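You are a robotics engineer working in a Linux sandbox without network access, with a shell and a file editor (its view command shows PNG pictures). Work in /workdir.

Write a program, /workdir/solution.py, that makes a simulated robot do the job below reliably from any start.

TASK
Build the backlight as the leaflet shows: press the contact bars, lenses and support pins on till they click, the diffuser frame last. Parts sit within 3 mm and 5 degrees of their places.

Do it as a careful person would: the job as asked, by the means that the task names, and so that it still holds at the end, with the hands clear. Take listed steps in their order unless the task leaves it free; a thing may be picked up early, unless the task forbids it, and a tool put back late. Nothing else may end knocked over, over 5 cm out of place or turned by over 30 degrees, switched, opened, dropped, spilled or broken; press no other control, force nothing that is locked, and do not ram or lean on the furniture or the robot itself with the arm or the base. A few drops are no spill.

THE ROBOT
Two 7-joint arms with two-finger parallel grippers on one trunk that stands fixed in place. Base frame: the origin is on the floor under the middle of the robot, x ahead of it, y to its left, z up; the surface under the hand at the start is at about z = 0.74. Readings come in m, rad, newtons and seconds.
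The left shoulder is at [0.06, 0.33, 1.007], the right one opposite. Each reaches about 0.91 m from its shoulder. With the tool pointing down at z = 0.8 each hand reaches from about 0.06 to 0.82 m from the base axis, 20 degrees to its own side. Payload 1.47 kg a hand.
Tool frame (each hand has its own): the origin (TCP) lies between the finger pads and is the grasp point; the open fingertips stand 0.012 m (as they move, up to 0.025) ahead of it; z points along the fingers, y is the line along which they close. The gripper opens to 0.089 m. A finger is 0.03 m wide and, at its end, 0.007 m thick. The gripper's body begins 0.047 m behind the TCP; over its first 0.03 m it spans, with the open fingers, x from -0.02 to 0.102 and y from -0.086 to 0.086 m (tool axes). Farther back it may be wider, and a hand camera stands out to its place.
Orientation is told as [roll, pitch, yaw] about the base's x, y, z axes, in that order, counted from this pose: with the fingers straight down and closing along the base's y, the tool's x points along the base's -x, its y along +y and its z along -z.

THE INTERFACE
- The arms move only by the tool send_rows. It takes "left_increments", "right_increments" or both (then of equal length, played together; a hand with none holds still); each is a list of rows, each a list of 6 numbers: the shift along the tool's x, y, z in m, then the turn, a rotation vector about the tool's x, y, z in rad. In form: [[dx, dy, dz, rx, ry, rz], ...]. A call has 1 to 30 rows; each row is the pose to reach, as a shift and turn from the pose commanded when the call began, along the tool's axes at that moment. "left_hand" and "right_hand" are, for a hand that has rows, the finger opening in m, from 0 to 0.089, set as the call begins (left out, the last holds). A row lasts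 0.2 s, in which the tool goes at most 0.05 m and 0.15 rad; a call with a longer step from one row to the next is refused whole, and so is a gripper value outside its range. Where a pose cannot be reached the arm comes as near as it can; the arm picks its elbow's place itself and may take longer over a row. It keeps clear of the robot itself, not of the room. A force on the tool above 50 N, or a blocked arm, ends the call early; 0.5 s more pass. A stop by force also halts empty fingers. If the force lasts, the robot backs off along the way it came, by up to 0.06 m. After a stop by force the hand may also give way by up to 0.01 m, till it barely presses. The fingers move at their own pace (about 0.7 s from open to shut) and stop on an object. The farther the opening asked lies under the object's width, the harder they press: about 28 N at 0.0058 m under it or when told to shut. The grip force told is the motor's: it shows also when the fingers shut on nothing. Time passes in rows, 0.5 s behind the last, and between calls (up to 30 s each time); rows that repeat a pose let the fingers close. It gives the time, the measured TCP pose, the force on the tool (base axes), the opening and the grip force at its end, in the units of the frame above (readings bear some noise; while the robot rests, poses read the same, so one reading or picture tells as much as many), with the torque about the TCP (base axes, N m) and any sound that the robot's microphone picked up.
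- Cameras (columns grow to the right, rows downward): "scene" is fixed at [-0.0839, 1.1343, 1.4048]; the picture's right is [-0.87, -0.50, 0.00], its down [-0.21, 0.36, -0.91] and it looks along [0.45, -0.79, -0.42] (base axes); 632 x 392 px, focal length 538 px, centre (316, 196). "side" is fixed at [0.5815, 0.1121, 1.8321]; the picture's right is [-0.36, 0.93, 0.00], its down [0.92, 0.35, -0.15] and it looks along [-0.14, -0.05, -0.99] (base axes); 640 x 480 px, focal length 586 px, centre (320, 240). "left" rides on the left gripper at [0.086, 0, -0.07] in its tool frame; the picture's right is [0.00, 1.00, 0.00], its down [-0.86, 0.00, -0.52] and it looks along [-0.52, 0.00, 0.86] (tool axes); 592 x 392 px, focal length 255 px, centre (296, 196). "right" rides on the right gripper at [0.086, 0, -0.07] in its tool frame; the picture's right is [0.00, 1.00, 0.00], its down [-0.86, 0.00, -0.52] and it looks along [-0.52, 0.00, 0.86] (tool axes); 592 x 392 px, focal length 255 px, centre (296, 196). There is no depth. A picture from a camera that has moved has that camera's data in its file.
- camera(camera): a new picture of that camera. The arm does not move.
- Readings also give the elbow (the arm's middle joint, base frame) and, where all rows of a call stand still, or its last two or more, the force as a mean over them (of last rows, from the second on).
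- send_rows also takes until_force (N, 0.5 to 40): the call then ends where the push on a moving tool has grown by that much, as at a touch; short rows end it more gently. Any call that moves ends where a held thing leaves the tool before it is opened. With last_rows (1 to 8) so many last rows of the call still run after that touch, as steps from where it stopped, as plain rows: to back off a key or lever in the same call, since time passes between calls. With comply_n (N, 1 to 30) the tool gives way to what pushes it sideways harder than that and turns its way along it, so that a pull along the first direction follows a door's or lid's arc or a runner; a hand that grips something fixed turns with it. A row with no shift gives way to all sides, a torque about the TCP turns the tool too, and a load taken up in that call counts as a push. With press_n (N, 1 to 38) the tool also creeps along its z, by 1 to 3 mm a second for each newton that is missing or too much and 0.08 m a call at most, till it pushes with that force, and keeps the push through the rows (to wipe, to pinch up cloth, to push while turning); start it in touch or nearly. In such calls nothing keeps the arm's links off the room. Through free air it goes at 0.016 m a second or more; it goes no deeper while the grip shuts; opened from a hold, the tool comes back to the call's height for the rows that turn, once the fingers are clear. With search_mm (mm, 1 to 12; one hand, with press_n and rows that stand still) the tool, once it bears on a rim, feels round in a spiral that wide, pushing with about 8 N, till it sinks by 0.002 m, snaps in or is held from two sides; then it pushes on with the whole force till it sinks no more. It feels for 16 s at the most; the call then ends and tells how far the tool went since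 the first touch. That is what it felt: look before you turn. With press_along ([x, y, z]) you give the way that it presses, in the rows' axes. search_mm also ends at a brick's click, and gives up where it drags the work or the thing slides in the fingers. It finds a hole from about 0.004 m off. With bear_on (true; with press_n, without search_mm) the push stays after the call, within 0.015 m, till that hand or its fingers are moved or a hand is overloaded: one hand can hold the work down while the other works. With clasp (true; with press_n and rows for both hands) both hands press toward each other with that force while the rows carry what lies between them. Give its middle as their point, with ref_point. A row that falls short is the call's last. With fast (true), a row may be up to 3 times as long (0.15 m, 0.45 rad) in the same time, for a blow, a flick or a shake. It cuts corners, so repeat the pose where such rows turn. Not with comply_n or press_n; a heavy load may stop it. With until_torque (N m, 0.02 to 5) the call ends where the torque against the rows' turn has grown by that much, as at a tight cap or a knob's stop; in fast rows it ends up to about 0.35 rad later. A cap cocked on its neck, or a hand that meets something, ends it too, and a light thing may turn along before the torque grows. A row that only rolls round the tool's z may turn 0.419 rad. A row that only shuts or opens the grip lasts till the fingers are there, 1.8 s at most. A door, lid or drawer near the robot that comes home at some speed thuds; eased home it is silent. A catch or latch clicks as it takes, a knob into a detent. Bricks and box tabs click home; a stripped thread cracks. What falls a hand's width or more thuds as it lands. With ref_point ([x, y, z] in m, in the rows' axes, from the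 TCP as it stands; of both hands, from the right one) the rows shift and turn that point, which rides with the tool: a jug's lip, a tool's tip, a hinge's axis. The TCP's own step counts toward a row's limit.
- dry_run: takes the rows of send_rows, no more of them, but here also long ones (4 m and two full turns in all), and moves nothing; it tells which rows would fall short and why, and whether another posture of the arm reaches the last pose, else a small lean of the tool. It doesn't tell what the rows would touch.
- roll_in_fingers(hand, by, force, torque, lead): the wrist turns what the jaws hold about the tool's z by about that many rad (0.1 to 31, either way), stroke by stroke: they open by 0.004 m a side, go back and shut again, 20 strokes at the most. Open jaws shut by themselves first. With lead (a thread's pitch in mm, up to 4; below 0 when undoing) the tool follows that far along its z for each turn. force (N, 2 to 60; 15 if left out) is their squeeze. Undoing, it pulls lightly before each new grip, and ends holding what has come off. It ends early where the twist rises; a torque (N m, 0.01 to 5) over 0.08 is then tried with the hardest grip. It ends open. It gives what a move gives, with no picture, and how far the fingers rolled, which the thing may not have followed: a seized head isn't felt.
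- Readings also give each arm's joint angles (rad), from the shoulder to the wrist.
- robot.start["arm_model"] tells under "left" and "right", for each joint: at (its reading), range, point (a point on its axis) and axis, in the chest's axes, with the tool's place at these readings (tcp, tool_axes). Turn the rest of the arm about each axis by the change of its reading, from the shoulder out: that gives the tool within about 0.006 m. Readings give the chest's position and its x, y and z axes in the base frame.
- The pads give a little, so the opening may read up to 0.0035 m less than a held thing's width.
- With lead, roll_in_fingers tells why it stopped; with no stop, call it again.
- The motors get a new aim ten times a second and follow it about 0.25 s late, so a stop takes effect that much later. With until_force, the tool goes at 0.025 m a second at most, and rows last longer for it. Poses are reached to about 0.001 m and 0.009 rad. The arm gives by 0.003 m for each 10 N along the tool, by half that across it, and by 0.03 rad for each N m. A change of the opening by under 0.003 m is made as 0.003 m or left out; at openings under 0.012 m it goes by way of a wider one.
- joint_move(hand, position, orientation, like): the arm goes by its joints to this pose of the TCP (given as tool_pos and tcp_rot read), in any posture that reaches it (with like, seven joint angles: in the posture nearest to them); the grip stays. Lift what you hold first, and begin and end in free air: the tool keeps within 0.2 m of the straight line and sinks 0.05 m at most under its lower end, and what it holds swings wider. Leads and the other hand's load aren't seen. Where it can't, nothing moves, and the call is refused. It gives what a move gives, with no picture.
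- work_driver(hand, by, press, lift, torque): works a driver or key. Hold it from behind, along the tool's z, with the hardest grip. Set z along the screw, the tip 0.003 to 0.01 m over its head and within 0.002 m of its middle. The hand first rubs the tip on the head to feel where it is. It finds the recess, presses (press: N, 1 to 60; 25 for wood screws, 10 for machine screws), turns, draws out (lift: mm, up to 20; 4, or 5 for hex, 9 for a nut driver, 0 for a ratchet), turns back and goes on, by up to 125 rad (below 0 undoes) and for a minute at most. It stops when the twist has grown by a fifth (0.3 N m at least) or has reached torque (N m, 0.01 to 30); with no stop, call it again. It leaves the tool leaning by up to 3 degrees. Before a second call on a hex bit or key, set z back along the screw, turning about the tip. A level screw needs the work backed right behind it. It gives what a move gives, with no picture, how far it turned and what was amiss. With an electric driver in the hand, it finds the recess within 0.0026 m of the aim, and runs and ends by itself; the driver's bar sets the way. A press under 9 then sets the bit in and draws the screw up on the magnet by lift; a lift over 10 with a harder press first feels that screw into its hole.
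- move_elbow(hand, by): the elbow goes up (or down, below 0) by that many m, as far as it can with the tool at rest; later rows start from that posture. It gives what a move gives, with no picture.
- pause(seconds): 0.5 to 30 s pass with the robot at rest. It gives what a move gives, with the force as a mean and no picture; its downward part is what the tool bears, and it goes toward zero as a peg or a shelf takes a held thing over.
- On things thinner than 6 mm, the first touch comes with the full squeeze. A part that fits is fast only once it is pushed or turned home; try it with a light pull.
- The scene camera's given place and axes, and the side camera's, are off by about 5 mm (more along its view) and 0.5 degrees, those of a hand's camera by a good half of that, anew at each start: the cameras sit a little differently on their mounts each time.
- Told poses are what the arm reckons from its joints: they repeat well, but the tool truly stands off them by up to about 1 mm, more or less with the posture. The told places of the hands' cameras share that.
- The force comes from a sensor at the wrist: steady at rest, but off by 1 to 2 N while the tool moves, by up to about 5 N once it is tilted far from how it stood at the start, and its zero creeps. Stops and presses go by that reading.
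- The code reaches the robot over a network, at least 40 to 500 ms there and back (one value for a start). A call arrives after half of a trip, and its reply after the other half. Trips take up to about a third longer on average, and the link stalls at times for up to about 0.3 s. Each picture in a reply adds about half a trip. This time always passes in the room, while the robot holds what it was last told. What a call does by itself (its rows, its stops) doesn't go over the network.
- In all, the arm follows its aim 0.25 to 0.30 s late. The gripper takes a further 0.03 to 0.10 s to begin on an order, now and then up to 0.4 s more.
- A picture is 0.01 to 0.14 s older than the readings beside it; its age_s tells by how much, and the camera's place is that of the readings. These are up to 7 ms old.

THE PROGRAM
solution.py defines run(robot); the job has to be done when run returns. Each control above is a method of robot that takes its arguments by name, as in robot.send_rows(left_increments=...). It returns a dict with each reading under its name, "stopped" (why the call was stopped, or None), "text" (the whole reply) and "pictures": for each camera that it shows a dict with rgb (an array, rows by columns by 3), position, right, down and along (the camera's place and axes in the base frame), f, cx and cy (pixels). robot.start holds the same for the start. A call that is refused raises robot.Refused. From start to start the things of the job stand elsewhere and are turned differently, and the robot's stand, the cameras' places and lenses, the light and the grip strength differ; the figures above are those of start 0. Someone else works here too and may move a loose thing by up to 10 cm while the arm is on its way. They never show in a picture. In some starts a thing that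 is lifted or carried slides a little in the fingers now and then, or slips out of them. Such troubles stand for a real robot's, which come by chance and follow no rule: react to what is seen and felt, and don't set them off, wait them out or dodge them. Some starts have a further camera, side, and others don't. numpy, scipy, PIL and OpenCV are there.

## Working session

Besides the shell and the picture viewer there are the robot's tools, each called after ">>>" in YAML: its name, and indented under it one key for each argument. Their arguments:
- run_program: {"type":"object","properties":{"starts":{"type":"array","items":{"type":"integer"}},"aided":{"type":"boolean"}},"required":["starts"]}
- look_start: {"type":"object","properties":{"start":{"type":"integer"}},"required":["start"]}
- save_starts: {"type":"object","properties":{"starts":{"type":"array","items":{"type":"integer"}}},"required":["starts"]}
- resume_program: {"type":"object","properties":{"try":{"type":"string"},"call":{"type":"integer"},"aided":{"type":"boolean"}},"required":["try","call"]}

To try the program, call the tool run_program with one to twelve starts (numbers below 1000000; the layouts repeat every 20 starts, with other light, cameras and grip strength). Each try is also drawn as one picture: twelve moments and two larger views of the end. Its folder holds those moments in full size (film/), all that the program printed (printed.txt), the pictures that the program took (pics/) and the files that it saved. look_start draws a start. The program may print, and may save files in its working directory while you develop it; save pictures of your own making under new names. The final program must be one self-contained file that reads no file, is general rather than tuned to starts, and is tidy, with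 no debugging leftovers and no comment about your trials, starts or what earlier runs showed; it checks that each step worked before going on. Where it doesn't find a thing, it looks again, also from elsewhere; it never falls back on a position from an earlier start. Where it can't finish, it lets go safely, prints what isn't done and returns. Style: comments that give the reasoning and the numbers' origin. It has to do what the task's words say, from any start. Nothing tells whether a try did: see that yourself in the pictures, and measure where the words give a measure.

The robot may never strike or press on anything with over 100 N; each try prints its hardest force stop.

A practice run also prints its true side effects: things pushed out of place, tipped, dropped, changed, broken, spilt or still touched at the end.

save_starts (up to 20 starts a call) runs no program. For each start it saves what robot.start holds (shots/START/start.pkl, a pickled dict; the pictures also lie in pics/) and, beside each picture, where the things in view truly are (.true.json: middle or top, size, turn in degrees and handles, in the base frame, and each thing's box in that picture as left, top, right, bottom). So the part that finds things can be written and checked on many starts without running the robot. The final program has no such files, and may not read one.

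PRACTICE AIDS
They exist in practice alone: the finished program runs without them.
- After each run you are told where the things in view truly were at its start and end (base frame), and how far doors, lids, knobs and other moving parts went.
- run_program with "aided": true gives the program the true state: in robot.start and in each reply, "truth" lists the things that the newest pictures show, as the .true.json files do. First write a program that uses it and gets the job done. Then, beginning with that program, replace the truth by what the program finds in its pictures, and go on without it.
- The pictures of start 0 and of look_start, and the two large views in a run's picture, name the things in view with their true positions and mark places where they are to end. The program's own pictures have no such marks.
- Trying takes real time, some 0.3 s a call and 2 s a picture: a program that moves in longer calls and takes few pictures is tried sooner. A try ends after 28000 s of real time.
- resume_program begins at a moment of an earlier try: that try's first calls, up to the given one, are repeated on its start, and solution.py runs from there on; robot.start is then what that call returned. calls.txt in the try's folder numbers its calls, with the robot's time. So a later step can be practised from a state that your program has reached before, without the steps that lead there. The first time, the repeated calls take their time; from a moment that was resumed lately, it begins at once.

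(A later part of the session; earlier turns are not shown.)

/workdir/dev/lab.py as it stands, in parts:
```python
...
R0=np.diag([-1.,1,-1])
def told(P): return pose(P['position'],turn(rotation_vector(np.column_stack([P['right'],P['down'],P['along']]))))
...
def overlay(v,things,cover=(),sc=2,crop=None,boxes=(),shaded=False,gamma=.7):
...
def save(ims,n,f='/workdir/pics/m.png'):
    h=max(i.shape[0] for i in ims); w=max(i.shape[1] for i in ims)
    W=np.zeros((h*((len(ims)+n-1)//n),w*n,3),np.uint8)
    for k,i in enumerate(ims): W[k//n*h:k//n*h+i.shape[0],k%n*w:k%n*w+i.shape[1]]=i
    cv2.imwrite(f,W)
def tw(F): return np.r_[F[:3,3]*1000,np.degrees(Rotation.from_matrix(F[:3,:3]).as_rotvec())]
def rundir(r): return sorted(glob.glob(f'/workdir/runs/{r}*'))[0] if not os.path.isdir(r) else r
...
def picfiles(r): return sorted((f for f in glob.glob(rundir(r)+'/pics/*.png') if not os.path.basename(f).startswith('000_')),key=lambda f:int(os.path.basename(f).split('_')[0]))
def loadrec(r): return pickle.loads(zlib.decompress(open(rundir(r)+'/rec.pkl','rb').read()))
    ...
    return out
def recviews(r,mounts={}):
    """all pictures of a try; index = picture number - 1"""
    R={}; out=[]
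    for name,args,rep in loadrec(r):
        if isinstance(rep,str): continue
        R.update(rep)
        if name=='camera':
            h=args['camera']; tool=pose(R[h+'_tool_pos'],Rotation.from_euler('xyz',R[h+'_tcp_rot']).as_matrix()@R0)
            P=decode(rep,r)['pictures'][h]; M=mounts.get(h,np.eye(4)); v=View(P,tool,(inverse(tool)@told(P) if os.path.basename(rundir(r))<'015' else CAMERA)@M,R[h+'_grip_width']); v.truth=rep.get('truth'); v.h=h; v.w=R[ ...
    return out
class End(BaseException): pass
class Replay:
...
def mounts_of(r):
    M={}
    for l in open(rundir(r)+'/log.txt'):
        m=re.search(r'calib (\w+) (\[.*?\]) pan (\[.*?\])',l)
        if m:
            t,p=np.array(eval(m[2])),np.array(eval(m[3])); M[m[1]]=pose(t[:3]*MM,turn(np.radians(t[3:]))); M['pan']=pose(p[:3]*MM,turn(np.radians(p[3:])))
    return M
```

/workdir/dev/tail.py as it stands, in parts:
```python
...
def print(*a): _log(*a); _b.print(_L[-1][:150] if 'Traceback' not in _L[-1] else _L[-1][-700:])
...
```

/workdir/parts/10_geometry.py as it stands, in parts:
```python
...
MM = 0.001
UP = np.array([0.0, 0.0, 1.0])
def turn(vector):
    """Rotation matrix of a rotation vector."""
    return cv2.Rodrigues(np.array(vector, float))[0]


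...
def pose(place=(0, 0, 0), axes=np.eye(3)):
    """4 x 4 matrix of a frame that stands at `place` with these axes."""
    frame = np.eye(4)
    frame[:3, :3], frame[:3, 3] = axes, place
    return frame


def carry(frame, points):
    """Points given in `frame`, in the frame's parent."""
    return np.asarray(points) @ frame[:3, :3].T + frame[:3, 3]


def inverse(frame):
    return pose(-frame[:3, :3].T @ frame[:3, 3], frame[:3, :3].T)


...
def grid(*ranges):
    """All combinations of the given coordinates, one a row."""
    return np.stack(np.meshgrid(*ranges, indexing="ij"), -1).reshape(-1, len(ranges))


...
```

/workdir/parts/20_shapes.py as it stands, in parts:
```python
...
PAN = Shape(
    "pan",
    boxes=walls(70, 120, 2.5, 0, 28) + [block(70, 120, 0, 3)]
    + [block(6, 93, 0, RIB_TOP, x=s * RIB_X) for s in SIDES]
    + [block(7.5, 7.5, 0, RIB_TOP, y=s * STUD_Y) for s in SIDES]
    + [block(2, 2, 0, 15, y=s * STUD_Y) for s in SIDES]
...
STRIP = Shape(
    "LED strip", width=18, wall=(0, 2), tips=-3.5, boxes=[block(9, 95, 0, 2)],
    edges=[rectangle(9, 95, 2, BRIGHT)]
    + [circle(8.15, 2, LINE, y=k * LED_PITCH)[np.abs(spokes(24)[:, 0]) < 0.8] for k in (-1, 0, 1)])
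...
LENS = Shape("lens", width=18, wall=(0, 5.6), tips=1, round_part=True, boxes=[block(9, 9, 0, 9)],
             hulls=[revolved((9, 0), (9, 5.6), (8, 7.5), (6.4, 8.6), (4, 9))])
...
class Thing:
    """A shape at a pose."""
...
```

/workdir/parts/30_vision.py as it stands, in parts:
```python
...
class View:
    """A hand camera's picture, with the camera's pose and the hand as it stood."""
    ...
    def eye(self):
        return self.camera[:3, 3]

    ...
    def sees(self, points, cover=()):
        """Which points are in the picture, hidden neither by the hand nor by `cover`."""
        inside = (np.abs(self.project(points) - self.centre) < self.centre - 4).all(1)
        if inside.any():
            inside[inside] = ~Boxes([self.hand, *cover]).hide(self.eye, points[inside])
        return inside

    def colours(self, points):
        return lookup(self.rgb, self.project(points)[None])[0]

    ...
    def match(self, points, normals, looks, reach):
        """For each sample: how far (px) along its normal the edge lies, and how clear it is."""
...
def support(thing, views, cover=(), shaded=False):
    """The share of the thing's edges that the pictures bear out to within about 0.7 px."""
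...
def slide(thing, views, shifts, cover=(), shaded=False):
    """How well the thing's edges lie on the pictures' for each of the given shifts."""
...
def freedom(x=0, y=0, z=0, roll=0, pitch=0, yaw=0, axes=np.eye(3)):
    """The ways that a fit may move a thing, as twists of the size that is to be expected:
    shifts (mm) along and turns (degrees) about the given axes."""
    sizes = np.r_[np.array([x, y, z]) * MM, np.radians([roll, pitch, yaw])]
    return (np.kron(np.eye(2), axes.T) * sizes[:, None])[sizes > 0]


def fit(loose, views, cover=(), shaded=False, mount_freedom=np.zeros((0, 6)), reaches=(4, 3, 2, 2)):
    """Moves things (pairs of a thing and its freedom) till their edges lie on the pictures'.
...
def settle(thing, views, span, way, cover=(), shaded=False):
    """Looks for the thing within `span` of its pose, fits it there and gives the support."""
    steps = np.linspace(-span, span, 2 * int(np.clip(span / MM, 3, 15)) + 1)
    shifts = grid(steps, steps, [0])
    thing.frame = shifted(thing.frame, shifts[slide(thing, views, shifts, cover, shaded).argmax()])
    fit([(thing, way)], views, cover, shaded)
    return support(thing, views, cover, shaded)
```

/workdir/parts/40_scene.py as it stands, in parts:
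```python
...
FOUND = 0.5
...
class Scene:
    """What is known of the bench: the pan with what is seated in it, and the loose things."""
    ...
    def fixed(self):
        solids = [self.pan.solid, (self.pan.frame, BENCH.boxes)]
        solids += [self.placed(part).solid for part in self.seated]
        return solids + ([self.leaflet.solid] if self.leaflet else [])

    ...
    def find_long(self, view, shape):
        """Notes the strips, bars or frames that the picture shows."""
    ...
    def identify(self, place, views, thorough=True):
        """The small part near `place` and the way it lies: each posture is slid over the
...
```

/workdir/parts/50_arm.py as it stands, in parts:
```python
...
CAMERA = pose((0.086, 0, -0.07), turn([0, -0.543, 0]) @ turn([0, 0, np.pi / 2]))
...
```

>>> run_program:
  starts: [41,45,46,49,52,55,57,59]
  aided: true

```text
start 41: the program ran to its end; ended at 300 s after 157 calls; force stops 0; side effects: none; picture: runs/015_start41/film.png
truly, at the start (base frame, m): led strip middle [0.306, 0.005, 0.761], turned -90.0 degrees; led strip middle [0.354, 0.005, 0.761], turned -90.0 degrees; led lens middle [0.473, -0.195, 0.754], turned -90.0 degrees; led lens middle [0.473, -0.25, 0.754], turned -90.0 degrees; led lens middle [0.6, -0.276, 0.744], turned 52.0 degrees; led lens middle [0.352, -0.152, 0.754], turned 115.0 degrees; led lens middle [0.578, -0.389, 0.744], turned -131.0 degrees; led lens middle [0.528, -0.305, 0.754], turned -90.0 degrees; support pin middle [0.403, -0.21, 0.759], turned -90.0 degrees; contact bar middle [0.356, 0.399, 0.755], turned -81.0 degrees; support pin middle [0.314, -0.274, 0.757], turned 68.0 degrees; contact bar middle [0.329, 0.232, 0.755], turned 98.0 degrees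; diffuser frame middle [0.504, 0.341, 0.761], turned -91.0 degrees; backlight work board middle [0.428, 0.025, 0.766], turned -90.0 degrees; backlight pan middle [0.473, 0.005, 0.764], turned -90.0 degrees; backlight leaflet middle [0.726, 0.032, 0.873], turned -87.0 degrees
truly, at the end (base frame, m): led strip middle [0.306, 0.005, 0.761], turned -90.0 degrees; led strip middle [0.354, 0.005, 0.761], turned -90.0 degrees; led lens middle [0.473, -0.195, 0.754], turned -90.0 degrees; led lens middle [0.473, -0.25, 0.754], turned -90.0 degrees; led lens middle [0.6, -0.276, 0.744], turned 52.0 degrees; led lens middle [0.352, -0.152, 0.754], turned 115.0 degrees; led lens middle [0.578, -0.389, 0.744], turned -131.0 degrees; led lens middle [0.547, -0.249, 0.754], turned -95.0 degrees; support pin middle [0.403, -0.21, 0.759], turned -90.0 degrees; contact bar middle [0.356, 0.399, 0.755], turned -81.0 degrees; support pin middle [0.315, -0.274, 0.757], turned -22.0 degrees; contact bar middle [0.329, 0.232, 0.755], turned 98.0 degrees; diffuser frame middle [0.504, 0.341, 0.761], turned -91.0 degrees
[154 p39 295s] The backlight is built.

start 45: the program ran to its end; ended at 290 s after 150 calls; force stops 0; side effects: none; picture: runs/015_start45/film.png
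truly, at the start (base frame, m): led strip middle [0.306, -0.145, 0.761], turned -90.0 degrees; led strip middle [0.354, -0.145, 0.761], turned -90.0 degrees; led lens middle [0.473, -0.345, 0.754], turned -90.0 degrees; led lens middle [0.473, -0.4, 0.754], turned -90.0 degrees; led lens middle [0.303, -0.382, 0.754], turned -163.0 degrees; led lens middle [0.43, -0.322, 0.754], turned -108.0 degrees; led lens middle [0.601, -0.416, 0.744], turned 34.0 degrees; led lens middle [0.528, -0.455, 0.754], turned -90.0 degrees; support pin middle [0.403, -0.36, 0.759], turned -90.0 degrees; contact bar middle [0.33, 0.175, 0.755], turned -90.0 degrees; support pin middle [0.563, -0.388, 0.757], turned -124.0 degrees; contact bar middle [0.33, 0.105, 0.755], turned -90.0 degrees; diffuser frame middle [0.483, 0.143, 0.761], turned -90.0 degrees; backlight work board middle [0.428, -0.125, 0.766], turned -90.0 degrees; backlight pan middle [0.473, -0.145, 0.764], turned -90.0 degrees; backlight leaflet middle [0.727, -0.155, 0.873], turned -94.0 degrees
truly, at the end (base frame, m): led strip middle [0.306, -0.145, 0.761], turned -90.0 degrees; led strip middle [0.354, -0.145, 0.761], turned -90.0 degrees; led lens middle [0.473, -0.345, 0.754], turned -90.0 degrees; led lens middle [0.473, -0.4, 0.754], turned -90.0 degrees; led lens middle [0.303, -0.382, 0.754], turned -163.0 degrees; led lens middle [0.43, -0.322, 0.754], turned -108.0 degrees; led lens middle [0.601, -0.416, 0.744], turned 34.0 degrees; led lens middle [0.524, -0.37, 0.754], turned -84.0 degrees; support pin middle [0.403, -0.36, 0.759], turned -90.0 degrees; contact bar middle [0.33, 0.175, 0.755], turned -90.0 degrees; support pin middle [0.565, -0.388, 0.757], turned -21.0 degrees; contact bar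 middle [0.33, 0.105, 0.755], turned -90.0 degrees; diffuser frame middle [0.483, 0.143, 0.761], turned -90.0 degrees; backlight pan middle [0.473, -0.145, 0.764], turned -90.0 degrees; backlight work board middle [0.428, -0.125, 0.766], turned -90.0 degrees
[147 p39 285s] The backlight is built.

start 46: the program ran to its end; ended at 274 s after 163 calls; force stops 0; side effects: none; picture: runs/015_start46/film.png
truly, at the start (base frame, m): led strip middle [0.456, -0.145, 0.761], turned -90.0 degrees; led strip middle [0.504, -0.145, 0.761], turned -90.0 degrees; led lens middle [0.623, -0.345, 0.754], turned -90.0 degrees; led lens middle [0.623, -0.4, 0.754], turned -90.0 degrees; led lens middle [0.751, -0.525, 0.744], turned -76.0 degrees; led lens middle [0.65, -0.308, 0.754], turned 144.0 degrees; led lens middle [0.678, -0.455, 0.754], turned -90.0 degrees; support pin middle [0.553, -0.36, 0.759], turned -90.0 degrees; contact bar middle [0.48, 0.175, 0.755], turned -90.0 degrees; support pin middle [0.709, -0.44, 0.757], turned -161.0 degrees; contact bar middle [0.48, 0.105, 0.755], turned -90.0 degrees; diffuser frame middle [0.633, 0.143, 0.761], turned -90.0 degrees; backlight work board middle [0.578, -0.125, 0.766], turned -90.0 degrees; backlight pan middle [0.623, -0.145, 0.764], turned -90.0 degrees
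truly, at the end (base frame, m): led strip middle [0.456, -0.145, 0.761], turned -90.0 degrees; led strip middle [0.504, -0.145, 0.761], turned -90.0 degrees; led lens middle [0.623, -0.345, 0.754], turned -90.0 degrees; led lens middle [0.623, -0.4, 0.754], turned -90.0 degrees; led lens middle [0.65, -0.308, 0.754], turned 144.0 degrees; led lens middle [0.678, -0.455, 0.754], turned -90.0 degrees; support pin middle [0.553, -0.36, 0.759], turned -90.0 degrees; contact bar middle [0.48, 0.175, 0.755], turned -90.0 degrees; support pin middle [0.709, -0.44, 0.757], turned -161.0 degrees; contact bar middle [0.48, 0.105, 0.755], turned -90.0 degrees; diffuser frame middle [0.633, 0.143, 0.761], turned -90.0 degrees
[160 p41 268s] The backlight is built.

start 49: the program ran to its end; ended at 264 s after 156 calls; force stops 0; side effects: none; picture: runs/015_start49/film.png
truly, at the start (base frame, m): led strip middle [0.406, 0.005, 0.761], turned -90.0 degrees; led strip middle [0.454, 0.005, 0.761], turned -90.0 degrees; led lens middle [0.573, -0.195, 0.754], turned -90.0 degrees; led lens middle [0.573, -0.25, 0.754], turned -90.0 degrees; led lens middle [0.573, -0.305, 0.754], turned -90.0 degrees; led lens middle [0.715, -0.103, 0.744], turned 176.0 degrees; led lens middle [0.66, -0.253, 0.754], turned -11.0 degrees; led lens middle [0.628, -0.305, 0.754], turned -90.0 degrees; support pin middle [0.503, -0.21, 0.759], turned -90.0 degrees; contact bar middle [0.424, 0.399, 0.755], turned -100.0 degrees; support pin middle [0.399, -0.283, 0.757], turned -152.0 degrees; contact bar middle [0.43, 0.255, 0.755], turned -90.0 degrees; diffuser frame middle [0.583, 0.293, 0.761], turned -90.0 degrees; backlight work board middle [0.528, 0.025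, 0.766], turned -90.0 degrees; backlight pan middle [0.573, 0.005, 0.764], turned -90.0 degrees
truly, at the end (base frame, m): led strip middle [0.406, 0.005, 0.761], turned -90.0 degrees; led strip middle [0.454, 0.005, 0.761], turned -90.0 degrees; led lens middle [0.573, -0.195, 0.754], turned -90.0 degrees; led lens middle [0.573, -0.25, 0.754], turned -90.0 degrees; led lens middle [0.573, -0.305, 0.754], turned -90.0 degrees; led lens middle [0.715, -0.103, 0.744], turned 176.0 degrees; led lens middle [0.66, -0.253, 0.754], turned -11.0 degrees; led lens middle [0.628, -0.305, 0.754], turned -90.0 degrees; support pin middle [0.503, -0.21, 0.759], turned -90.0 degrees; contact bar middle [0.424, 0.399, 0.755], turned -100.0 degrees; support pin middle [0.426, -0.221, 0.757], turned 17.0 degrees; contact bar middle [0.43, 0.255, 0.755], turned -90.0 degrees; diffuser frame middle [0.583, 0.293, 0.761], turned -90.0 degrees
[153 p39 257s] The backlight is built.

start 52: the program ran to its end; ended at 287 s after 157 calls; force stops 0; side effects: none; picture: runs/015_start52/film.png
truly, at the start (base frame, m): led strip middle [0.356, -0.045, 0.761], turned -90.0 degrees; led strip middle [0.404, -0.045, 0.761], turned -90.0 degrees; led lens middle [0.523, -0.245, 0.754], turned -90.0 degrees; led lens middle [0.523, -0.3, 0.754], turned -90.0 degrees; led lens middle [0.615, -0.35, 0.754], turned -28.0 degrees; led lens middle [0.451, -0.205, 0.754], turned -86.0 degrees; led lens middle [0.607, -0.451, 0.744], turned -29.0 degrees; led lens middle [0.578, -0.355, 0.754], turned -90.0 degrees; support pin middle [0.453, -0.26, 0.759], turned -90.0 degrees; contact bar middle [0.38, 0.275, 0.755], turned -90.0 degrees; support pin middle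 [0.648, -0.276, 0.747], turned -101.0 degrees; contact bar middle [0.38, 0.205, 0.755], turned -90.0 degrees; diffuser frame middle [0.533, 0.243, 0.761], turned -90.0 degrees; backlight pan middle [0.523, -0.045, 0.764], turned -90.0 degrees; backlight work board middle [0.478, -0.025, 0.766], turned -90.0 degrees
truly, at the end (base frame, m): led strip middle [0.356, -0.045, 0.761], turned -90.0 degrees; led strip middle [0.404, -0.045, 0.761], turned -90.0 degrees; led lens middle [0.523, -0.245, 0.754], turned -90.0 degrees; led lens middle [0.523, -0.3, 0.754], turned -90.0 degrees; led lens middle [0.615, -0.35, 0.754], turned -28.0 degrees; led lens middle [0.451, -0.205, 0.754], turned -86.0 degrees; led lens middle [0.607, -0.451, 0.744], turned -29.0 degrees; led lens middle [0.578, -0.355, 0.754], turned -90.0 degrees; contact bar middle [0.38, 0.275, 0.755], turned -90.0 degrees; support pin middle [0.648, -0.276, 0.747], turned -101.0 degrees; contact bar middle [0.38, 0.205, 0.755], turned -90.0 degrees; diffuser frame middle [0.533, 0.243, 0.761], turned -90.0 degrees
[154 p39 279s] The backlight is built.

start 55: the program ran to its end; ended at 241 s after 141 calls; force stops 0; side effects: none; picture: runs/015_start55/film.png
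truly, at the start (base frame, m): led strip middle [0.256, -0.045, 0.761], turned -90.0 degrees; led strip middle [0.304, -0.045, 0.761], turned -90.0 degrees; led lens middle [0.423, -0.245, 0.754], turned -90.0 degrees; led lens middle [0.423, -0.3, 0.754], turned -90.0 degrees; led lens middle [0.291, -0.345, 0.754], turned 10.0 degrees; led lens middle [0.558, -0.166, 0.744], turned 73.0 degrees; led lens middle [0.519, -0.384, 0.754], turned 91.0 degrees; led lens middle [0.478, -0.355, 0.754], turned -90.0 degrees; support pin middle [0.353, -0.26, 0.759], turned -90.0 degrees; contact bar middle [0.28, 0.275, 0.755], turned -90.0 degrees; support pin middle [0.517, -0.299, 0.757], turned 93.0 degrees; contact bar middle [0.28, 0.205, 0.755], turned -90.0 degrees; diffuser frame middle [0.433, 0.243, 0.761], turned -90.0 degrees; backlight leaflet middle [0.684, 0.052, 0.873], turned -89.0 degrees; backlight pan middle [0.423, -0.045, 0.764], turned -90.0 degrees; backlight work board middle [0.378, -0.025, 0.766], turned -90.0 degrees
truly, at the end (base frame, m): led strip middle [0.256, -0.045, 0.761], turned -90.0 degrees; led strip middle [0.304, -0.045, 0.761], turned -90.0 degrees; led lens middle [0.423, -0.245, 0.754], turned -90.0 degrees; led lens middle [0.423, -0.3, 0.754], turned -90.0 degrees; led lens middle [0.291, -0.345, 0.754], turned 10.0 degrees; led lens middle [0.558, -0.166, 0.744], turned 73.0 degrees; led lens middle [0.519, -0.384, 0.754], turned 91.0 degrees; led lens middle [0.478, -0.355, 0.754], turned -90.0 degrees; support pin middle [0.353, -0.26, 0.759], turned -90.0 degrees; contact bar middle [0.28, 0.275, 0.755], turned -90.0 degrees; support pin middle [0.517, -0.299, 0.757], turned 93.0 degrees; contact bar middle [0.28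, 0.205, 0.755], turned -90.0 degrees; diffuser frame middle [0.433, 0.243, 0.761], turned -90.0 degrees
[138 p36 233s] The backlight is built.

start 57: the program ran to its end; ended at 269 s after 159 calls; force stops 0; side effects: none; picture: runs/015_start57/film.png
truly, at the start (base frame, m): led strip middle [0.306, -0.095, 0.761], turned -90.0 degrees; led strip middle [0.354, -0.095, 0.761], turned -90.0 degrees; led lens middle [0.473, -0.295, 0.754], turned -90.0 degrees; led lens middle [0.473, -0.35, 0.754], turned -90.0 degrees; led lens middle [0.57, -0.481, 0.749], turned -157.0 degrees; led lens middle [0.574, -0.214, 0.754], turned 141.0 degrees; led lens middle [0.55, -0.341, 0.754], turned -115.0 degrees; led lens middle [0.528, -0.405, 0.754], turned -90.0 degrees; support pin middle [0.403, -0.31, 0.759], turned -90.0 degrees; contact bar middle [0.33, 0.225, 0.755], turned -90.0 degrees; support pin middle [0.325, -0.337, 0.757], turned -117.0 degrees; contact bar middle [0.33, 0.155, 0.755], turned -90.0 degrees; diffuser frame middle [0.483, 0.193, 0.761], turned -90.0 degrees; backlight work board middle [0.428, -0.075, 0.766], turned -90.0 degrees; backlight pan middle [0.473, -0.095, 0.764], turned -90.0 degrees; backlight leaflet middle [0.741, -0.12, 0.873], turned -95.0 degrees
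truly, at the end (base frame, m): led strip middle [0.306, -0.095, 0.761], turned -90.0 degrees; led strip middle [0.354, -0.095, 0.761], turned -90.0 degrees; led lens middle [0.473, -0.295, 0.754], turned -90.0 degrees; led lens middle [0.473, -0.35, 0.754], turned -90.0 degrees; led lens middle [0.57, -0.481, 0.749], turned -157.0 degrees; led lens middle [0.574, -0.214, 0.754], turned 141.0 degrees; led lens middle [0.55, -0.341, 0.754], turned -115.0 degrees; led lens middle [0.441, -0.45, 0.754], turned -91.0 degrees; support pin middle [0.403, -0.31, 0.759], turned -90.0 degrees; contact bar middle [0.33, 0.225, 0.755], turned -90.0 degrees; support pin middle [0.328, -0.337, 0.757], turned -16.0 degrees; contact bar middle [0.33, 0.155, 0.755], turned -90.0 degrees; diffuser frame middle [0.483, 0.193, 0.761], turned -90.0 degrees; backlight pan middle [0.473, -0.095, 0.764], turned -90.0 degrees; backlight work board middle [0.428, -0.075, 0.766], turned -90.0 degrees
[156 p41 265s] The backlight is built.

start 59: the program ran to its end; ended at 259 s after 153 calls; force stops 0; side effects: none; picture: runs/015_start59/film.png
truly, at the start (base frame, m): led strip middle [0.256, 0.005, 0.761], turned -90.0 degrees; led strip middle [0.304, 0.005, 0.761], turned -90.0 degrees; led lens middle [0.423, -0.195, 0.754], turned -90.0 degrees; led lens middle [0.423, -0.25, 0.754], turned -90.0 degrees; led lens middle [0.516, -0.341, 0.754], turned -3.0 degrees; led lens middle [0.301, -0.176, 0.754], turned -100.0 degrees; led lens middle [0.505, -0.228, 0.754], turned 125.0 degrees; led lens middle [0.478, -0.305, 0.754], turned -90.0 degrees; support pin middle [0.353, -0.21, 0.759], turned -90.0 degrees; contact bar middle [0.288, 0.397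, 0.755], turned 97.0 degrees; support pin middle [0.551, -0.352, 0.747], turned -107.0 degrees; contact bar middle [0.28, 0.255, 0.755], turned -90.0 degrees; diffuser frame middle [0.433, 0.293, 0.761], turned -90.0 degrees; backlight pan middle [0.423, 0.005, 0.764], turned -90.0 degrees; backlight work board middle [0.378, 0.025, 0.766], turned -90.0 degrees; backlight leaflet middle [0.69, -0.024, 0.873], turned -89.0 degrees
truly, at the end (base frame, m): led strip middle [0.256, 0.005, 0.761], turned -90.0 degrees; led strip middle [0.304, 0.005, 0.761], turned -90.0 degrees; led lens middle [0.423, -0.195, 0.754], turned -90.0 degrees; led lens middle [0.423, -0.25, 0.754], turned -90.0 degrees; led lens middle [0.516, -0.341, 0.754], turned -3.0 degrees; led lens middle [0.301, -0.176, 0.754], turned -100.0 degrees; led lens middle [0.505, -0.228, 0.754], turned 125.0 degrees; led lens middle [0.478, -0.305, 0.754], turned -90.0 degrees; support pin middle [0.353, -0.21, 0.759], turned -90.0 degrees; contact bar middle [0.288, 0.397, 0.755], turned 97.0 degrees; support pin middle [0.551, -0.352, 0.747], turned -107.0 degrees; contact bar middle [0.28, 0.255, 0.755], turned -90.0 degrees; diffuser frame middle [0.433, 0.293, 0.761], turned -90.0 degrees
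[150 p39 253s] The backlight is built.
```

```bash
cd /workdir && for r in runs/015_*; do grep -E "calib |SEARCHED|REFUSED|send_rows|joint_move|leaflet" $r/log.txt | sed -E 's/^\[[^]]*\] //; s/pan \[.*\]  TRUE//' | cut -c1-150 | tr '\n' ';'; echo; done
cat > dev/t12.py <<'EOF'
exec(open('/workdir/dev/lab.py').read())
def samples():
    out=[]
    for r in sorted(glob.glob('/workdir/runs/015_*')):
        M=mounts_of(r); V=recviews(r,M); sc=Scene(); sc.pan=Thing(PAN,M['pan'])
        for l in open(r+'/log.txt'):
            m=re.match(r'\[\d+ p(\d+) .*SAMPLE (.*)',l)
            if m:
                d=json.loads(m[2]); k=int(m[1]); vs=V[k-d['n']:k]
                ts=[[t for t in v.truth if t['name']==d['name'] and np.linalg.norm(np.array(t['centre'])-d['c'])<.005] for v in vs]
                vs=[v for v,t in zip(vs,ts) if t]
                if len(vs)>1: out.append((r[-2:],sc,d,vs))
    for r in ('014_start23','014_start30'):
        r=rundir(r); M=mounts_of(r); V=recviews(r,M); sc=Scene(); sc.pan=Thing(PAN,pose((.473,-.095,.75)))
        for l in open(r+'/log.txt'):
            m=re.match(r'\[\d+ p(\d+) .*confirm lens (\[.*?\])',l)
            if m:
                k=int(m[1]); vs=V[k-2:k]; p=np.array(eval(m[2]))*MM
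                t=min((t for t in vs[0].truth+vs[1].truth if t['name']=='led lens'),key=lambda t:np.linalg.norm(t['centre']-p))
                if np.linalg.norm(t['centre']-p)<.03 and abs(t['centre'][1]+.095)>.12 or t['centre'][0]<.4: out.append((r[-2:],sc,dict(name=t['name'],c=list(t['centre']),tilt=t['tilt']),vs))
    return out
if __name__=='__main__':
    rng=np.random.default_rng(0); bad=[]; n=0; G=[]; t0=time.time()
    for r,sc,d,vs in samples():
        for pair in ([vs[:2],vs[1:]] if len(vs)>2 else [vs]):
            p,s=sc.identify(np.array(d['c'])+np.r_[rng.normal(0,.002,2),0],pair); n+=1
            c=carry(p.frame,(4.5 if p.shape is LENS else 8.75)*MM*UP); e=(c-d['c'])*1000
            ok=p.shape.name[-3:]==d['name'][-3:] and abs(np.degrees(p.tilt)-d['tilt'])<12 and s>FOUND
            if ok: G.append((s,*e))
            else:
                print(r,pair[0].name,d['name'],d['tilt'],'->',p.shape.name,round(np.degrees(p.tilt)),round(s,2),e)
                bad+=[overlay(v,[p],sc.fixed(),sc=3,crop=(d['c'],26)) for v in pair]
    G=np.array(G); print(n,len(G),'score',np.percentile(G[:,0],[0,5,50]),'err',G[:,1:].mean(0),G[:,1:].std(0),np.abs(G[:,1:]).max(0),time.time()-t0)
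    if bad: save(bad[:48],8)
EOF
python dev/t12.py
```

```text
calib right [-1.61, 2.52, -1.71, -0.06, 0.23, -0.13]  pan err[0.2, 0.2, 0.5] t0 y-90.0;calib left [-0.57, 0.84, -4.94, -0.21, -0.01, 0.16]  pan err[0.1, 0.4, -0.3] t0 y-90.0;leaflet [155.3, 21.3, -1.5, 1.6, -55.7, 3.0] True;SEARCHED 6;
calib right [0.8, 2.89, -8.54, -0.44, 0.24, 0.14]  pan err[0.8, 0.4, -0.0] t0 y-90.0;calib left [2.67, -1.24, -1.64, -0.31, -0.08, 0.13]  pan err[-0.1, 0.4, -0.4] t0 y-90.0;leaflet [157.4, -3.8, -2.2, -1.8, -55.7, -3.4] True;SEARCHED 6;
calib right [1.85, -2.49, -1.56, -0.17, 0.03, -0.03]  pan err[0.2, 0.1, 0.2] t0 y-90.0;calib left [-4.13, 2.45, 7.72, -0.11, 0.18, -0.36]  pan err[0.0, 0.3, 0.1] t0 y-90.0;leaflet [149.9, 40.3, -3.1, -1.8, -55.7, -3.4] True;SEARCHED 8;
calib right [-0.43, -3.69, 2.93, -0.16, 0.01, 0.2]  pan err[0.1, -0.8, -0.7] t0 y-90.0;calib left [2.09, -2.59, -1.07, -0.27, -0.01, -0.06]  pan err[-0.3, -0.3, 0.1] t0 y-90.0;leaflet [168.0, 68.2, -2.9, -1.8, -55.7, -3.5] True;SEARCHED 6;
calib right [0.86, 1.16, -2.92, -0.3, 0.05, 0.33]  pan err[-0.6, 0.6, -0.8] t0 y-90.0;calib left [-0.47, -0.67, -3.23, -0.1, -0.09, -0.09]  pan err[-0.2, 0.6, -6.2] t0 y-90.0;leaflet [168.5, 91.8, 2.3, -1.6, -55.7, -3.0] True;SEARCHED 6;
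calib right [1.51, 0.32, 2.3, -0.3, 0.07, -0.14]  pan err[1.1, -0.5, 0.2] t0 y-90.0;calib left [1.57, -0.07, 0.69, 0.27, -0.06, -0.14]  pan err[0.3, -0.2, 0.1] t0 y-90.0;leaflet [166.4, 92.7, -3.4, 0.1, -55.7, 0.2] True;SEARCHED 6;
calib right [0.45, 2.8, -0.14, -0.12, 0.06, -0.09]  pan err[-0.5, 0.4, -0.2] t0 y-90.0;calib left [1.55, 1.69, -3.64, -0.17, 0.13, -0.04]  pan err[-0.1, 0.2, -0.3] t0 y-90.0;leaflet [170.1, -16.2, -2.5, -2.5, -55.7, -4.7] True;SEARCHED 8;
calib right [0.13, -0.98, 0.0, -0.2, 0.3, 0.25]  pan err[-0.2, 0.5, 0.3] t0 y-90.0;calib left [-0.31, -2.62, -1.63, -0.22, 0.04, -0.12]  pan err[-0.1, 0.3, -0.0] t0 y-90.0;leaflet [169.8, -34.3, -2.5, 0.6, -55.7, 1.2] True;SEARCHED 6;bash:  3701 Killed                     python dev/t12.py
```

```bash
cd /workdir && python - <<'EOF'
s=open('dev/t12.py').read()
s=s.replace("    out=[]\n","").replace("out.append((r[-2:],sc,d,vs))","yield r[-2:],sc,d,vs").replace("out.append((r[-2:],sc,dict(name=t['name'],c=list(t['centre']),tilt=t['tilt']),vs))","yield r[-2:],sc,dict(name=t['name'],c=list(t['centre']),tilt=t['tilt']),vs").replace("    return out\n","")
open('dev/t12.py','w').write(s)
s=open('dev/lab.py').read()
a=s.index("def recviews"); b=s.index("class End")
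s=s[:a]+'''class recviews:
    """all pictures of a try, made on demand; index = picture number - 1"""
    def __init__(s,r,mounts={}):
        R={}; s.items=[]; s.r=r; s.mounts=mounts; s.files=picfiles(r)
        for name,args,rep in loadrec(r):
            if isinstance(rep,str): continue
            R.update(rep)
            if name=='camera':
                h=args['camera']; s.items.append((h,pose(R[h+'_tool_pos'],Rotation.from_euler('xyz',R[h+'_tcp_rot']).as_matrix()@R0),R[h+'_grip_width'],rep))
    def __len__(s): return len(s.items)
    def __getitem__(s,k):
        if isinstance(k,slice): return [s[i] for i in range(len(s))[k]]
        h,tool,w,rep=s.items[k]; P=rep['pictures'][h]; P=dict(P,rgb=cv2.imread(s.files[P['rgb']])[:,:,::-1].copy())
        v=View(P,tool,(inverse(tool)@told(P) if os.path.basename(rundir(s.r))<'015' else CAMERA)@s.mounts.get(h,np.eye(4)),w)
        v.truth=rep.get('truth'); v.h=h; v.w=w; v.name=f'p{k+1}'; return v
'''+s[b:]
open('dev/lab.py','w').write(s)
EOF
cat > dev/t13.py <<'EOF'
exec(open('/workdir/dev/lab.py').read())
r='015_start52'; M=mounts_of(r); V=recviews(r,M)[5:9]
pan=Thing(PAN,M['pan'])
print([round(support(pan,[v]),2) for v in V],[round(support(v.fingers,[v]),2) for v in V])
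save([overlay(v,[pan,v.fingers],sc=1,gamma=.5) for v in V],2)
EOF
python dev/t13.py; python dev/t12.py
```

```text
[0.78, 0.8, 0.83, 0.71] [0.54, 0.49, 0.4, 0.6]
41 p16 led lens 0 -> lens 180 0.81 [ 0.38  0.25 -1.34]
41 p19 led lens 0 -> lens 180 0.82 [ 0.58  0.35 -1.38]
41 p20 led lens 0 -> lens 180 0.87 [ 0.38  0.52 -1.58]
41 p25 led lens 0 -> lens 180 0.83 [ 0.37  0.18 -1.21]
41 p26 led lens 0 -> lens 180 0.81 [ 0.51  0.25 -1.05]
45 p16 led lens 0 -> lens 180 0.71 [ 1.09  0.12 -1.07]
45 p17 led lens 0 -> lens 180 0.79 [ 0.61  0.03 -1.48]
45 p19 led lens 0 -> lens 180 0.78 [ 0.7  -0.02 -1.54]
45 p20 led lens 0 -> lens 180 0.66 [ 1.04  0.   -1.07]
45 p22 led lens 0 -> lens 34 0.78 [ 1.06 -1.08  3.  ]
45 p23 led lens 0 -> lens 180 0.8 [ 0.93  0.05 -1.25]
45 p25 led lens 0 -> lens 180 0.81 [ 0.67  0.23 -1.34]
45 p26 led lens 0 -> lens 180 0.78 [ 0.66  0.34 -1.32]
45 p29 led lens 0 -> lens 180 0.73 [ 0.32  0.36 -1.01]
46 p18 led lens 0 -> lens 180 0.84 [ 0.25  0.27 -1.43]
49 p16 led lens 0 -> lens 180 0.8 [ 0.    0.03 -1.15]
49 p19 led lens 0 -> lens 180 0.78 [-0.1  -0.   -1.49]
49 p32 led lens 0 -> lens 180 0.67 [-0.8  -0.48 -1.17]
52 p17 led lens 0 -> lens 180 0.78 [ 0.36  0.54 -7.55]
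52 p22 led lens 0 -> lens 147 0.52 [ 3.79  0.57 -2.38]
52 p23 led lens 0 -> lens 180 0.47 [-0.43  3.08 -5.68]
52 p25 led lens 0 -> lens 172 0.65 [-0.22  0.35 -2.62]
52 p26 led lens 0 -> lens 180 0.58 [ 0.46 -1.04 -5.06]
52 p28 led lens 180 -> lens 147 0.42 [ 1.44  4.79 -2.91]
52 p31 led lens 0 -> lens 51 0.67 [ 0.59  1.57 -0.17]
52 p32 led lens 0 -> lens 162 0.61 [ 0.65  0.71 -3.13]
52 p34 support pin 0 -> lens 124 0.42 [-4.15  0.54 -6.3 ]
52 p35 support pin 0 -> lens 132 0.54 [-0.35 -2.57 -7.32]
52 p37 support pin 90 -> support pin 90 0.43 [ 0.49 -3.38 -6.65]
52 p38 support pin 90 -> support pin 0 0.37 [-4.77  3.61 -4.42]
55 p16 led lens 0 -> lens 180 0.81 [ 0.14 -0.19 -0.91]
55 p20 led lens 0 -> lens 180 0.69 [ 0.07 -0.33 -0.43]
57 p18 led lens 0 -> lens 180 0.83 [ 0.07  0.31 -1.61]
57 p19 led lens 0 -> lens 180 0.83 [-0.    0.41 -1.51]
57 p22 led lens 0 -> lens 180 0.73 [-0.19  0.37 -1.44]
57 p31 led lens 0 -> lens 180 0.64 [-0.83  1.01 -0.74]
59 p16 led lens 0 -> lens 180 0.81 [-0.06  0.55 -0.96]
59 p17 led lens 0 -> lens 180 0.8 [-0.27  0.32 -1.41]
59 p19 led lens 0 -> lens 180 0.78 [ 0.01  0.38 -1.28]
59 p26 led lens 0 -> lens 180 0.8 [-0.01  0.91 -0.67]
59 p32 led lens 0 -> lens 180 0.66 [ 0.13  1.11 -0.42]
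23 p32 led lens 0 -> lens 180 0.83 [-1.06  0.28 -0.72]
23 p41 led lens 127 -> lens 52 0.6 [-0.27 -1.81  0.39]
23 p47 led lens 0 -> lens 180 0.72 [-0.37  0.27 -0.56]
23 p49 led lens 0 -> lens 180 0.81 [-0.37  0.05 -1.06]
23 p52 led lens 0 -> lens 180 0.83 [-1.83  0.12 -0.83]
23 p64 led lens 0 -> lens 180 0.74 [-0.26  0.27 -0.6 ]
23 p72 led lens 129 -> lens 51 0.6 [ 0.42 -2.01  0.68]
30 p36 led lens 0 -> lens 32 0.64 [1.6  2.19 3.22]
30 p39 led lens 0 -> lens 180 0.84 [-0.92  0.75 -0.81]
30 p49 led lens 0 -> lens 180 0.84 [-0.08  0.06 -0.83]
30 p53 led lens 0 -> lens 180 0.74 [-0.31  0.1  -0.86]
30 p66 led lens 0 -> lens 180 0.79 [-0.55 -0.17 -1.07]
30 p74 led lens 0 -> lens 180 0.84 [-0.07  0.26 -1.01]
30 p76 led lens 0 -> lens 180 0.78 [-0.09  0.33 -1.06]
30 p84 led lens 0 -> lens 180 0.79 [ 0.53  0.84 -0.84]
30 p86 led lens 0 -> lens 180 0.79 [ 0.3   0.87 -0.71]
30 p91 led lens 180 -> lens 27 0.71 [0.96 2.8  5.38]
30 p96 led lens 0 -> lens 180 0.85 [-0.07  2.3  -0.43]
30 p104 led lens 0 -> lens 180 0.8 [-0.29  0.26 -0.96]
30 p106 led lens 0 -> lens 180 0.77 [-0.14  0.03 -0.83]
155 94 score [0.53 0.62 0.76] err [ 0.22 -0.1   0.75] [0.74 0.7  1.2 ] [3.29 2.3  5.76] 89.85116219520569
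```

```bash
cd /workdir && cat > dev/t14.py <<'EOF'
exec(open('/workdir/dev/t12.py').read().split("if __name__")[0])
R={0:[],180:[]}; ims=[]
for r,sc,d,vs in samples():
    if d['name']!='led lens' or d['tilt'] not in R: continue
    for v in vs:
        p=Thing(LENS,pose(np.array(d['c'])+4.5*MM*UP,turn([0,np.pi,0])))
        settle(p,[v],.004,freedom(3,3,.7),sc.fixed())
        g=grid(np.arange(-8,8.1,.5),np.arange(-8,8.1,.5),[0]); rad=np.linalg.norm(g,axis=1); g,rad=g[rad<=7.7],rad[rad<=7.7]
        P=carry(p.frame,g*MM); ok=v.sees(P,sc.fixed())
        if ok.mean()<.5: continue
        I=v.colours(P).mean(1)+5; I,g,rad=I[ok],g[ok],rad[ok]
        A=np.c_[np.ones(len(g)),g[:,:2]]; res=I-A@np.linalg.lstsq(A,I,rcond=None)[0]
        R[d['tilt']].append((I.max()/np.median(I),np.median(I[rad>7])/np.median(I[rad<4]),res.std()/np.median(I),np.median(I)))
for k in R: print(k,len(R[k]),'\n',np.percentile(R[k],[0,2,10,25,50,75,90,98,100],axis=0).T.round(3).tolist())
EOF
python dev/t14.py
```

```text
0 159 
 [[1.072, 1.087, 1.148, 1.454, 1.619, 1.802, 2.065, 2.439, 2.872], [0.672, 0.695, 0.754, 0.832, 0.889, 0.919, 0.946, 0.983, 1.015], [0.035, 0.041, 0.05, 0.088, 0.109, 0.143, 0.202, 0.267, 0.282], [62.689, 65.433, 78.798, 97.141, 123.667, 140.641, 159.764, 182.564, 234.578]]
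180 37 
 [[1.034, 1.038, 1.046, 1.061, 1.089, 1.114, 1.188, 1.29, 1.339], [0.778, 0.915, 0.976, 0.987, 0.996, 1.005, 1.007, 1.026, 1.059], [0.007, 0.007, 0.009, 0.011, 0.013, 0.02, 0.031, 0.053, 0.1], [64.771, 66.16, 76.579, 82.33, 114.979, 142.014, 166.085, 192.568, 194.177]]
```

```bash
cd /workdir && cat >> parts/30_vision.py <<'EOF'


def centre_on_fingers(views):
    """Shifts the views' camera in its mount till the open fingers show where they are. It may
    be off by 5 mm across its view and by twice that along it."""
    across, along = np.arange(-6, 6.1, 1) * MM, np.arange(-12, 12.1, 1) * MM
    shifts = grid(across, across, along)
    scores = sum(slide(view.fingers, [view], -shifts @ view.camera[:3, :3].T) for view in views)
    for view in views:
        view.camera = view.camera @ pose(shifts[scores.argmax()])
EOF
cat > dev/t13.py <<'EOF'
exec(open('/workdir/dev/lab.py').read())
for r in sorted(glob.glob('/workdir/runs/015_*')):
    M=mounts_of(r); A=recviews(r); tr=[t for t in A[0].truth if t['name']=='backlight pan'][0]; c=np.array(tr['centre'])-14*MM*UP
    for V in (A[1:5],A[5:9]):
        centre_on_fingers(V); m0=tw(inverse(CAMERA)@inverse(V[0].tool)@V[0].camera)[:3]
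        sc=Scene(); sc.pan=Thing(PAN,pose(c+np.array([3,-3,4])*MM)); settle(sc.pan,V,.008,freedom(3,3,5,yaw=1))
        for v in V: sc.find_long(v,STRIP)
        fit([(t,freedom(3,3,3,yaw=1)) for t in [sc.pan]+sc.loose],V,[sc.pan.solid],mount_freedom=freedom(2,2,2,.4,.4,.4),reaches=(5,4,3,2,2))
        print(r[-2:],V[0].h,m0,tw(inverse(CAMERA)@inverse(V[0].tool)@V[0].camera),'old',tw(M[V[0].h])[:3],'err',(sc.pan.frame[:3,3]-c)*1000,round(support(sc.pan,V),2),round(np.mean([support(v.fingers,[v]) for v in V]),2))
EOF
python dev/t13.py
```

```text
41 right [-1.  2. -2.] [-1.63  2.52 -1.71 -0.07  0.24 -0.13] old [-1.61  2.52 -1.71] err [0.17 0.24 0.53] 0.83 0.8
41 left [-1.  1. -5.] [-0.59  0.81 -5.07 -0.19 -0.    0.18] old [-0.57  0.84 -4.94] err [ 0.12  0.43 -0.32] 0.77 0.79
45 right [ 1.  4. -9.] [ 0.79  2.9  -8.62 -0.46  0.25  0.13] old [ 0.8   2.89 -8.54] err [0.8  0.41 0.1 ] 0.79 0.82
45 left [ 2. -1. -2.] [ 2.67 -1.56 -1.66 -0.44 -0.08  0.12] old [ 2.67 -1.24 -1.64] err [-4.33  4.22  5.18] 0.3 0.8
46 right [ 2. -2. -2.] [ 1.84 -2.49 -1.56 -0.18  0.03 -0.04] old [ 1.85 -2.49 -1.56] err [0.2  0.16 0.22] 0.88 0.8
46 left [-4.  2.  8.] [-3.99  2.25  7.63 -0.13  0.12 -0.25] old [-4.13  2.45  7.72] err [0.06 0.18 0.05] 0.8 0.67
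49 right [-1. -4.  3.] [-0.47 -3.57  2.86 -0.07  0.02  0.19] old [-0.43 -3.69  2.93] err [ 0.28 -0.76 -0.43] 0.74 0.83
49 left [ 2. -2. -2.] [ 2.05 -2.61 -1.2  -0.24  0.   -0.07] old [ 2.09 -2.59 -1.07] err [-0.28 -0.19  0.06] 0.76 0.8
52 right [ 1.  2. -3.] [ 0.87  1.16 -2.94 -0.3   0.04  0.33] old [ 0.86  1.16 -2.92] err [-0.58  0.61 -0.79] 0.76 0.83
52 left [-1.  3. -9.] [-0.16  2.57 -8.67 -0.04 -0.17  0.04] old [-0.47 -0.67 -3.23] err [-0.1   0.42 -0.09] 0.84 0.84
55 right [2. 1. 2.] [ 1.5   0.34  2.29 -0.29  0.07 -0.14] old [1.51 0.32 2.3 ] err [ 1.11 -0.61  0.19] 0.83 0.88
55 left [ 2. -1.  1.] [ 1.49 -0.17  0.61  0.26 -0.04 -0.17] old [ 1.57 -0.07  0.69] err [ 0.29 -0.14  0.11] 0.85 0.83
57 right [ 1.  3. -0.] [ 0.47  2.8  -0.14 -0.13  0.05 -0.08] old [ 0.45  2.8  -0.14] err [-0.53  0.38 -0.15] 0.81 0.8
57 left [ 2.  2. -4.] [ 1.55  1.7  -3.74 -0.15  0.13 -0.04] old [ 1.55  1.69 -3.64] err [-0.09  0.18 -0.33] 0.84 0.78
59 right [ 1. -1. -0.] [ 0.12 -0.98  0.01 -0.2   0.3   0.24] old [ 0.13 -0.98  0.  ] err [-0.2   0.53  0.34] 0.79 0.86
59 left [ 0. -2. -2.] [-0.26 -2.65 -1.69 -0.21  0.02 -0.06] old [-0.31 -2.62 -1.63] err [-0.1   0.22 -0.08] 0.82 0.84
```

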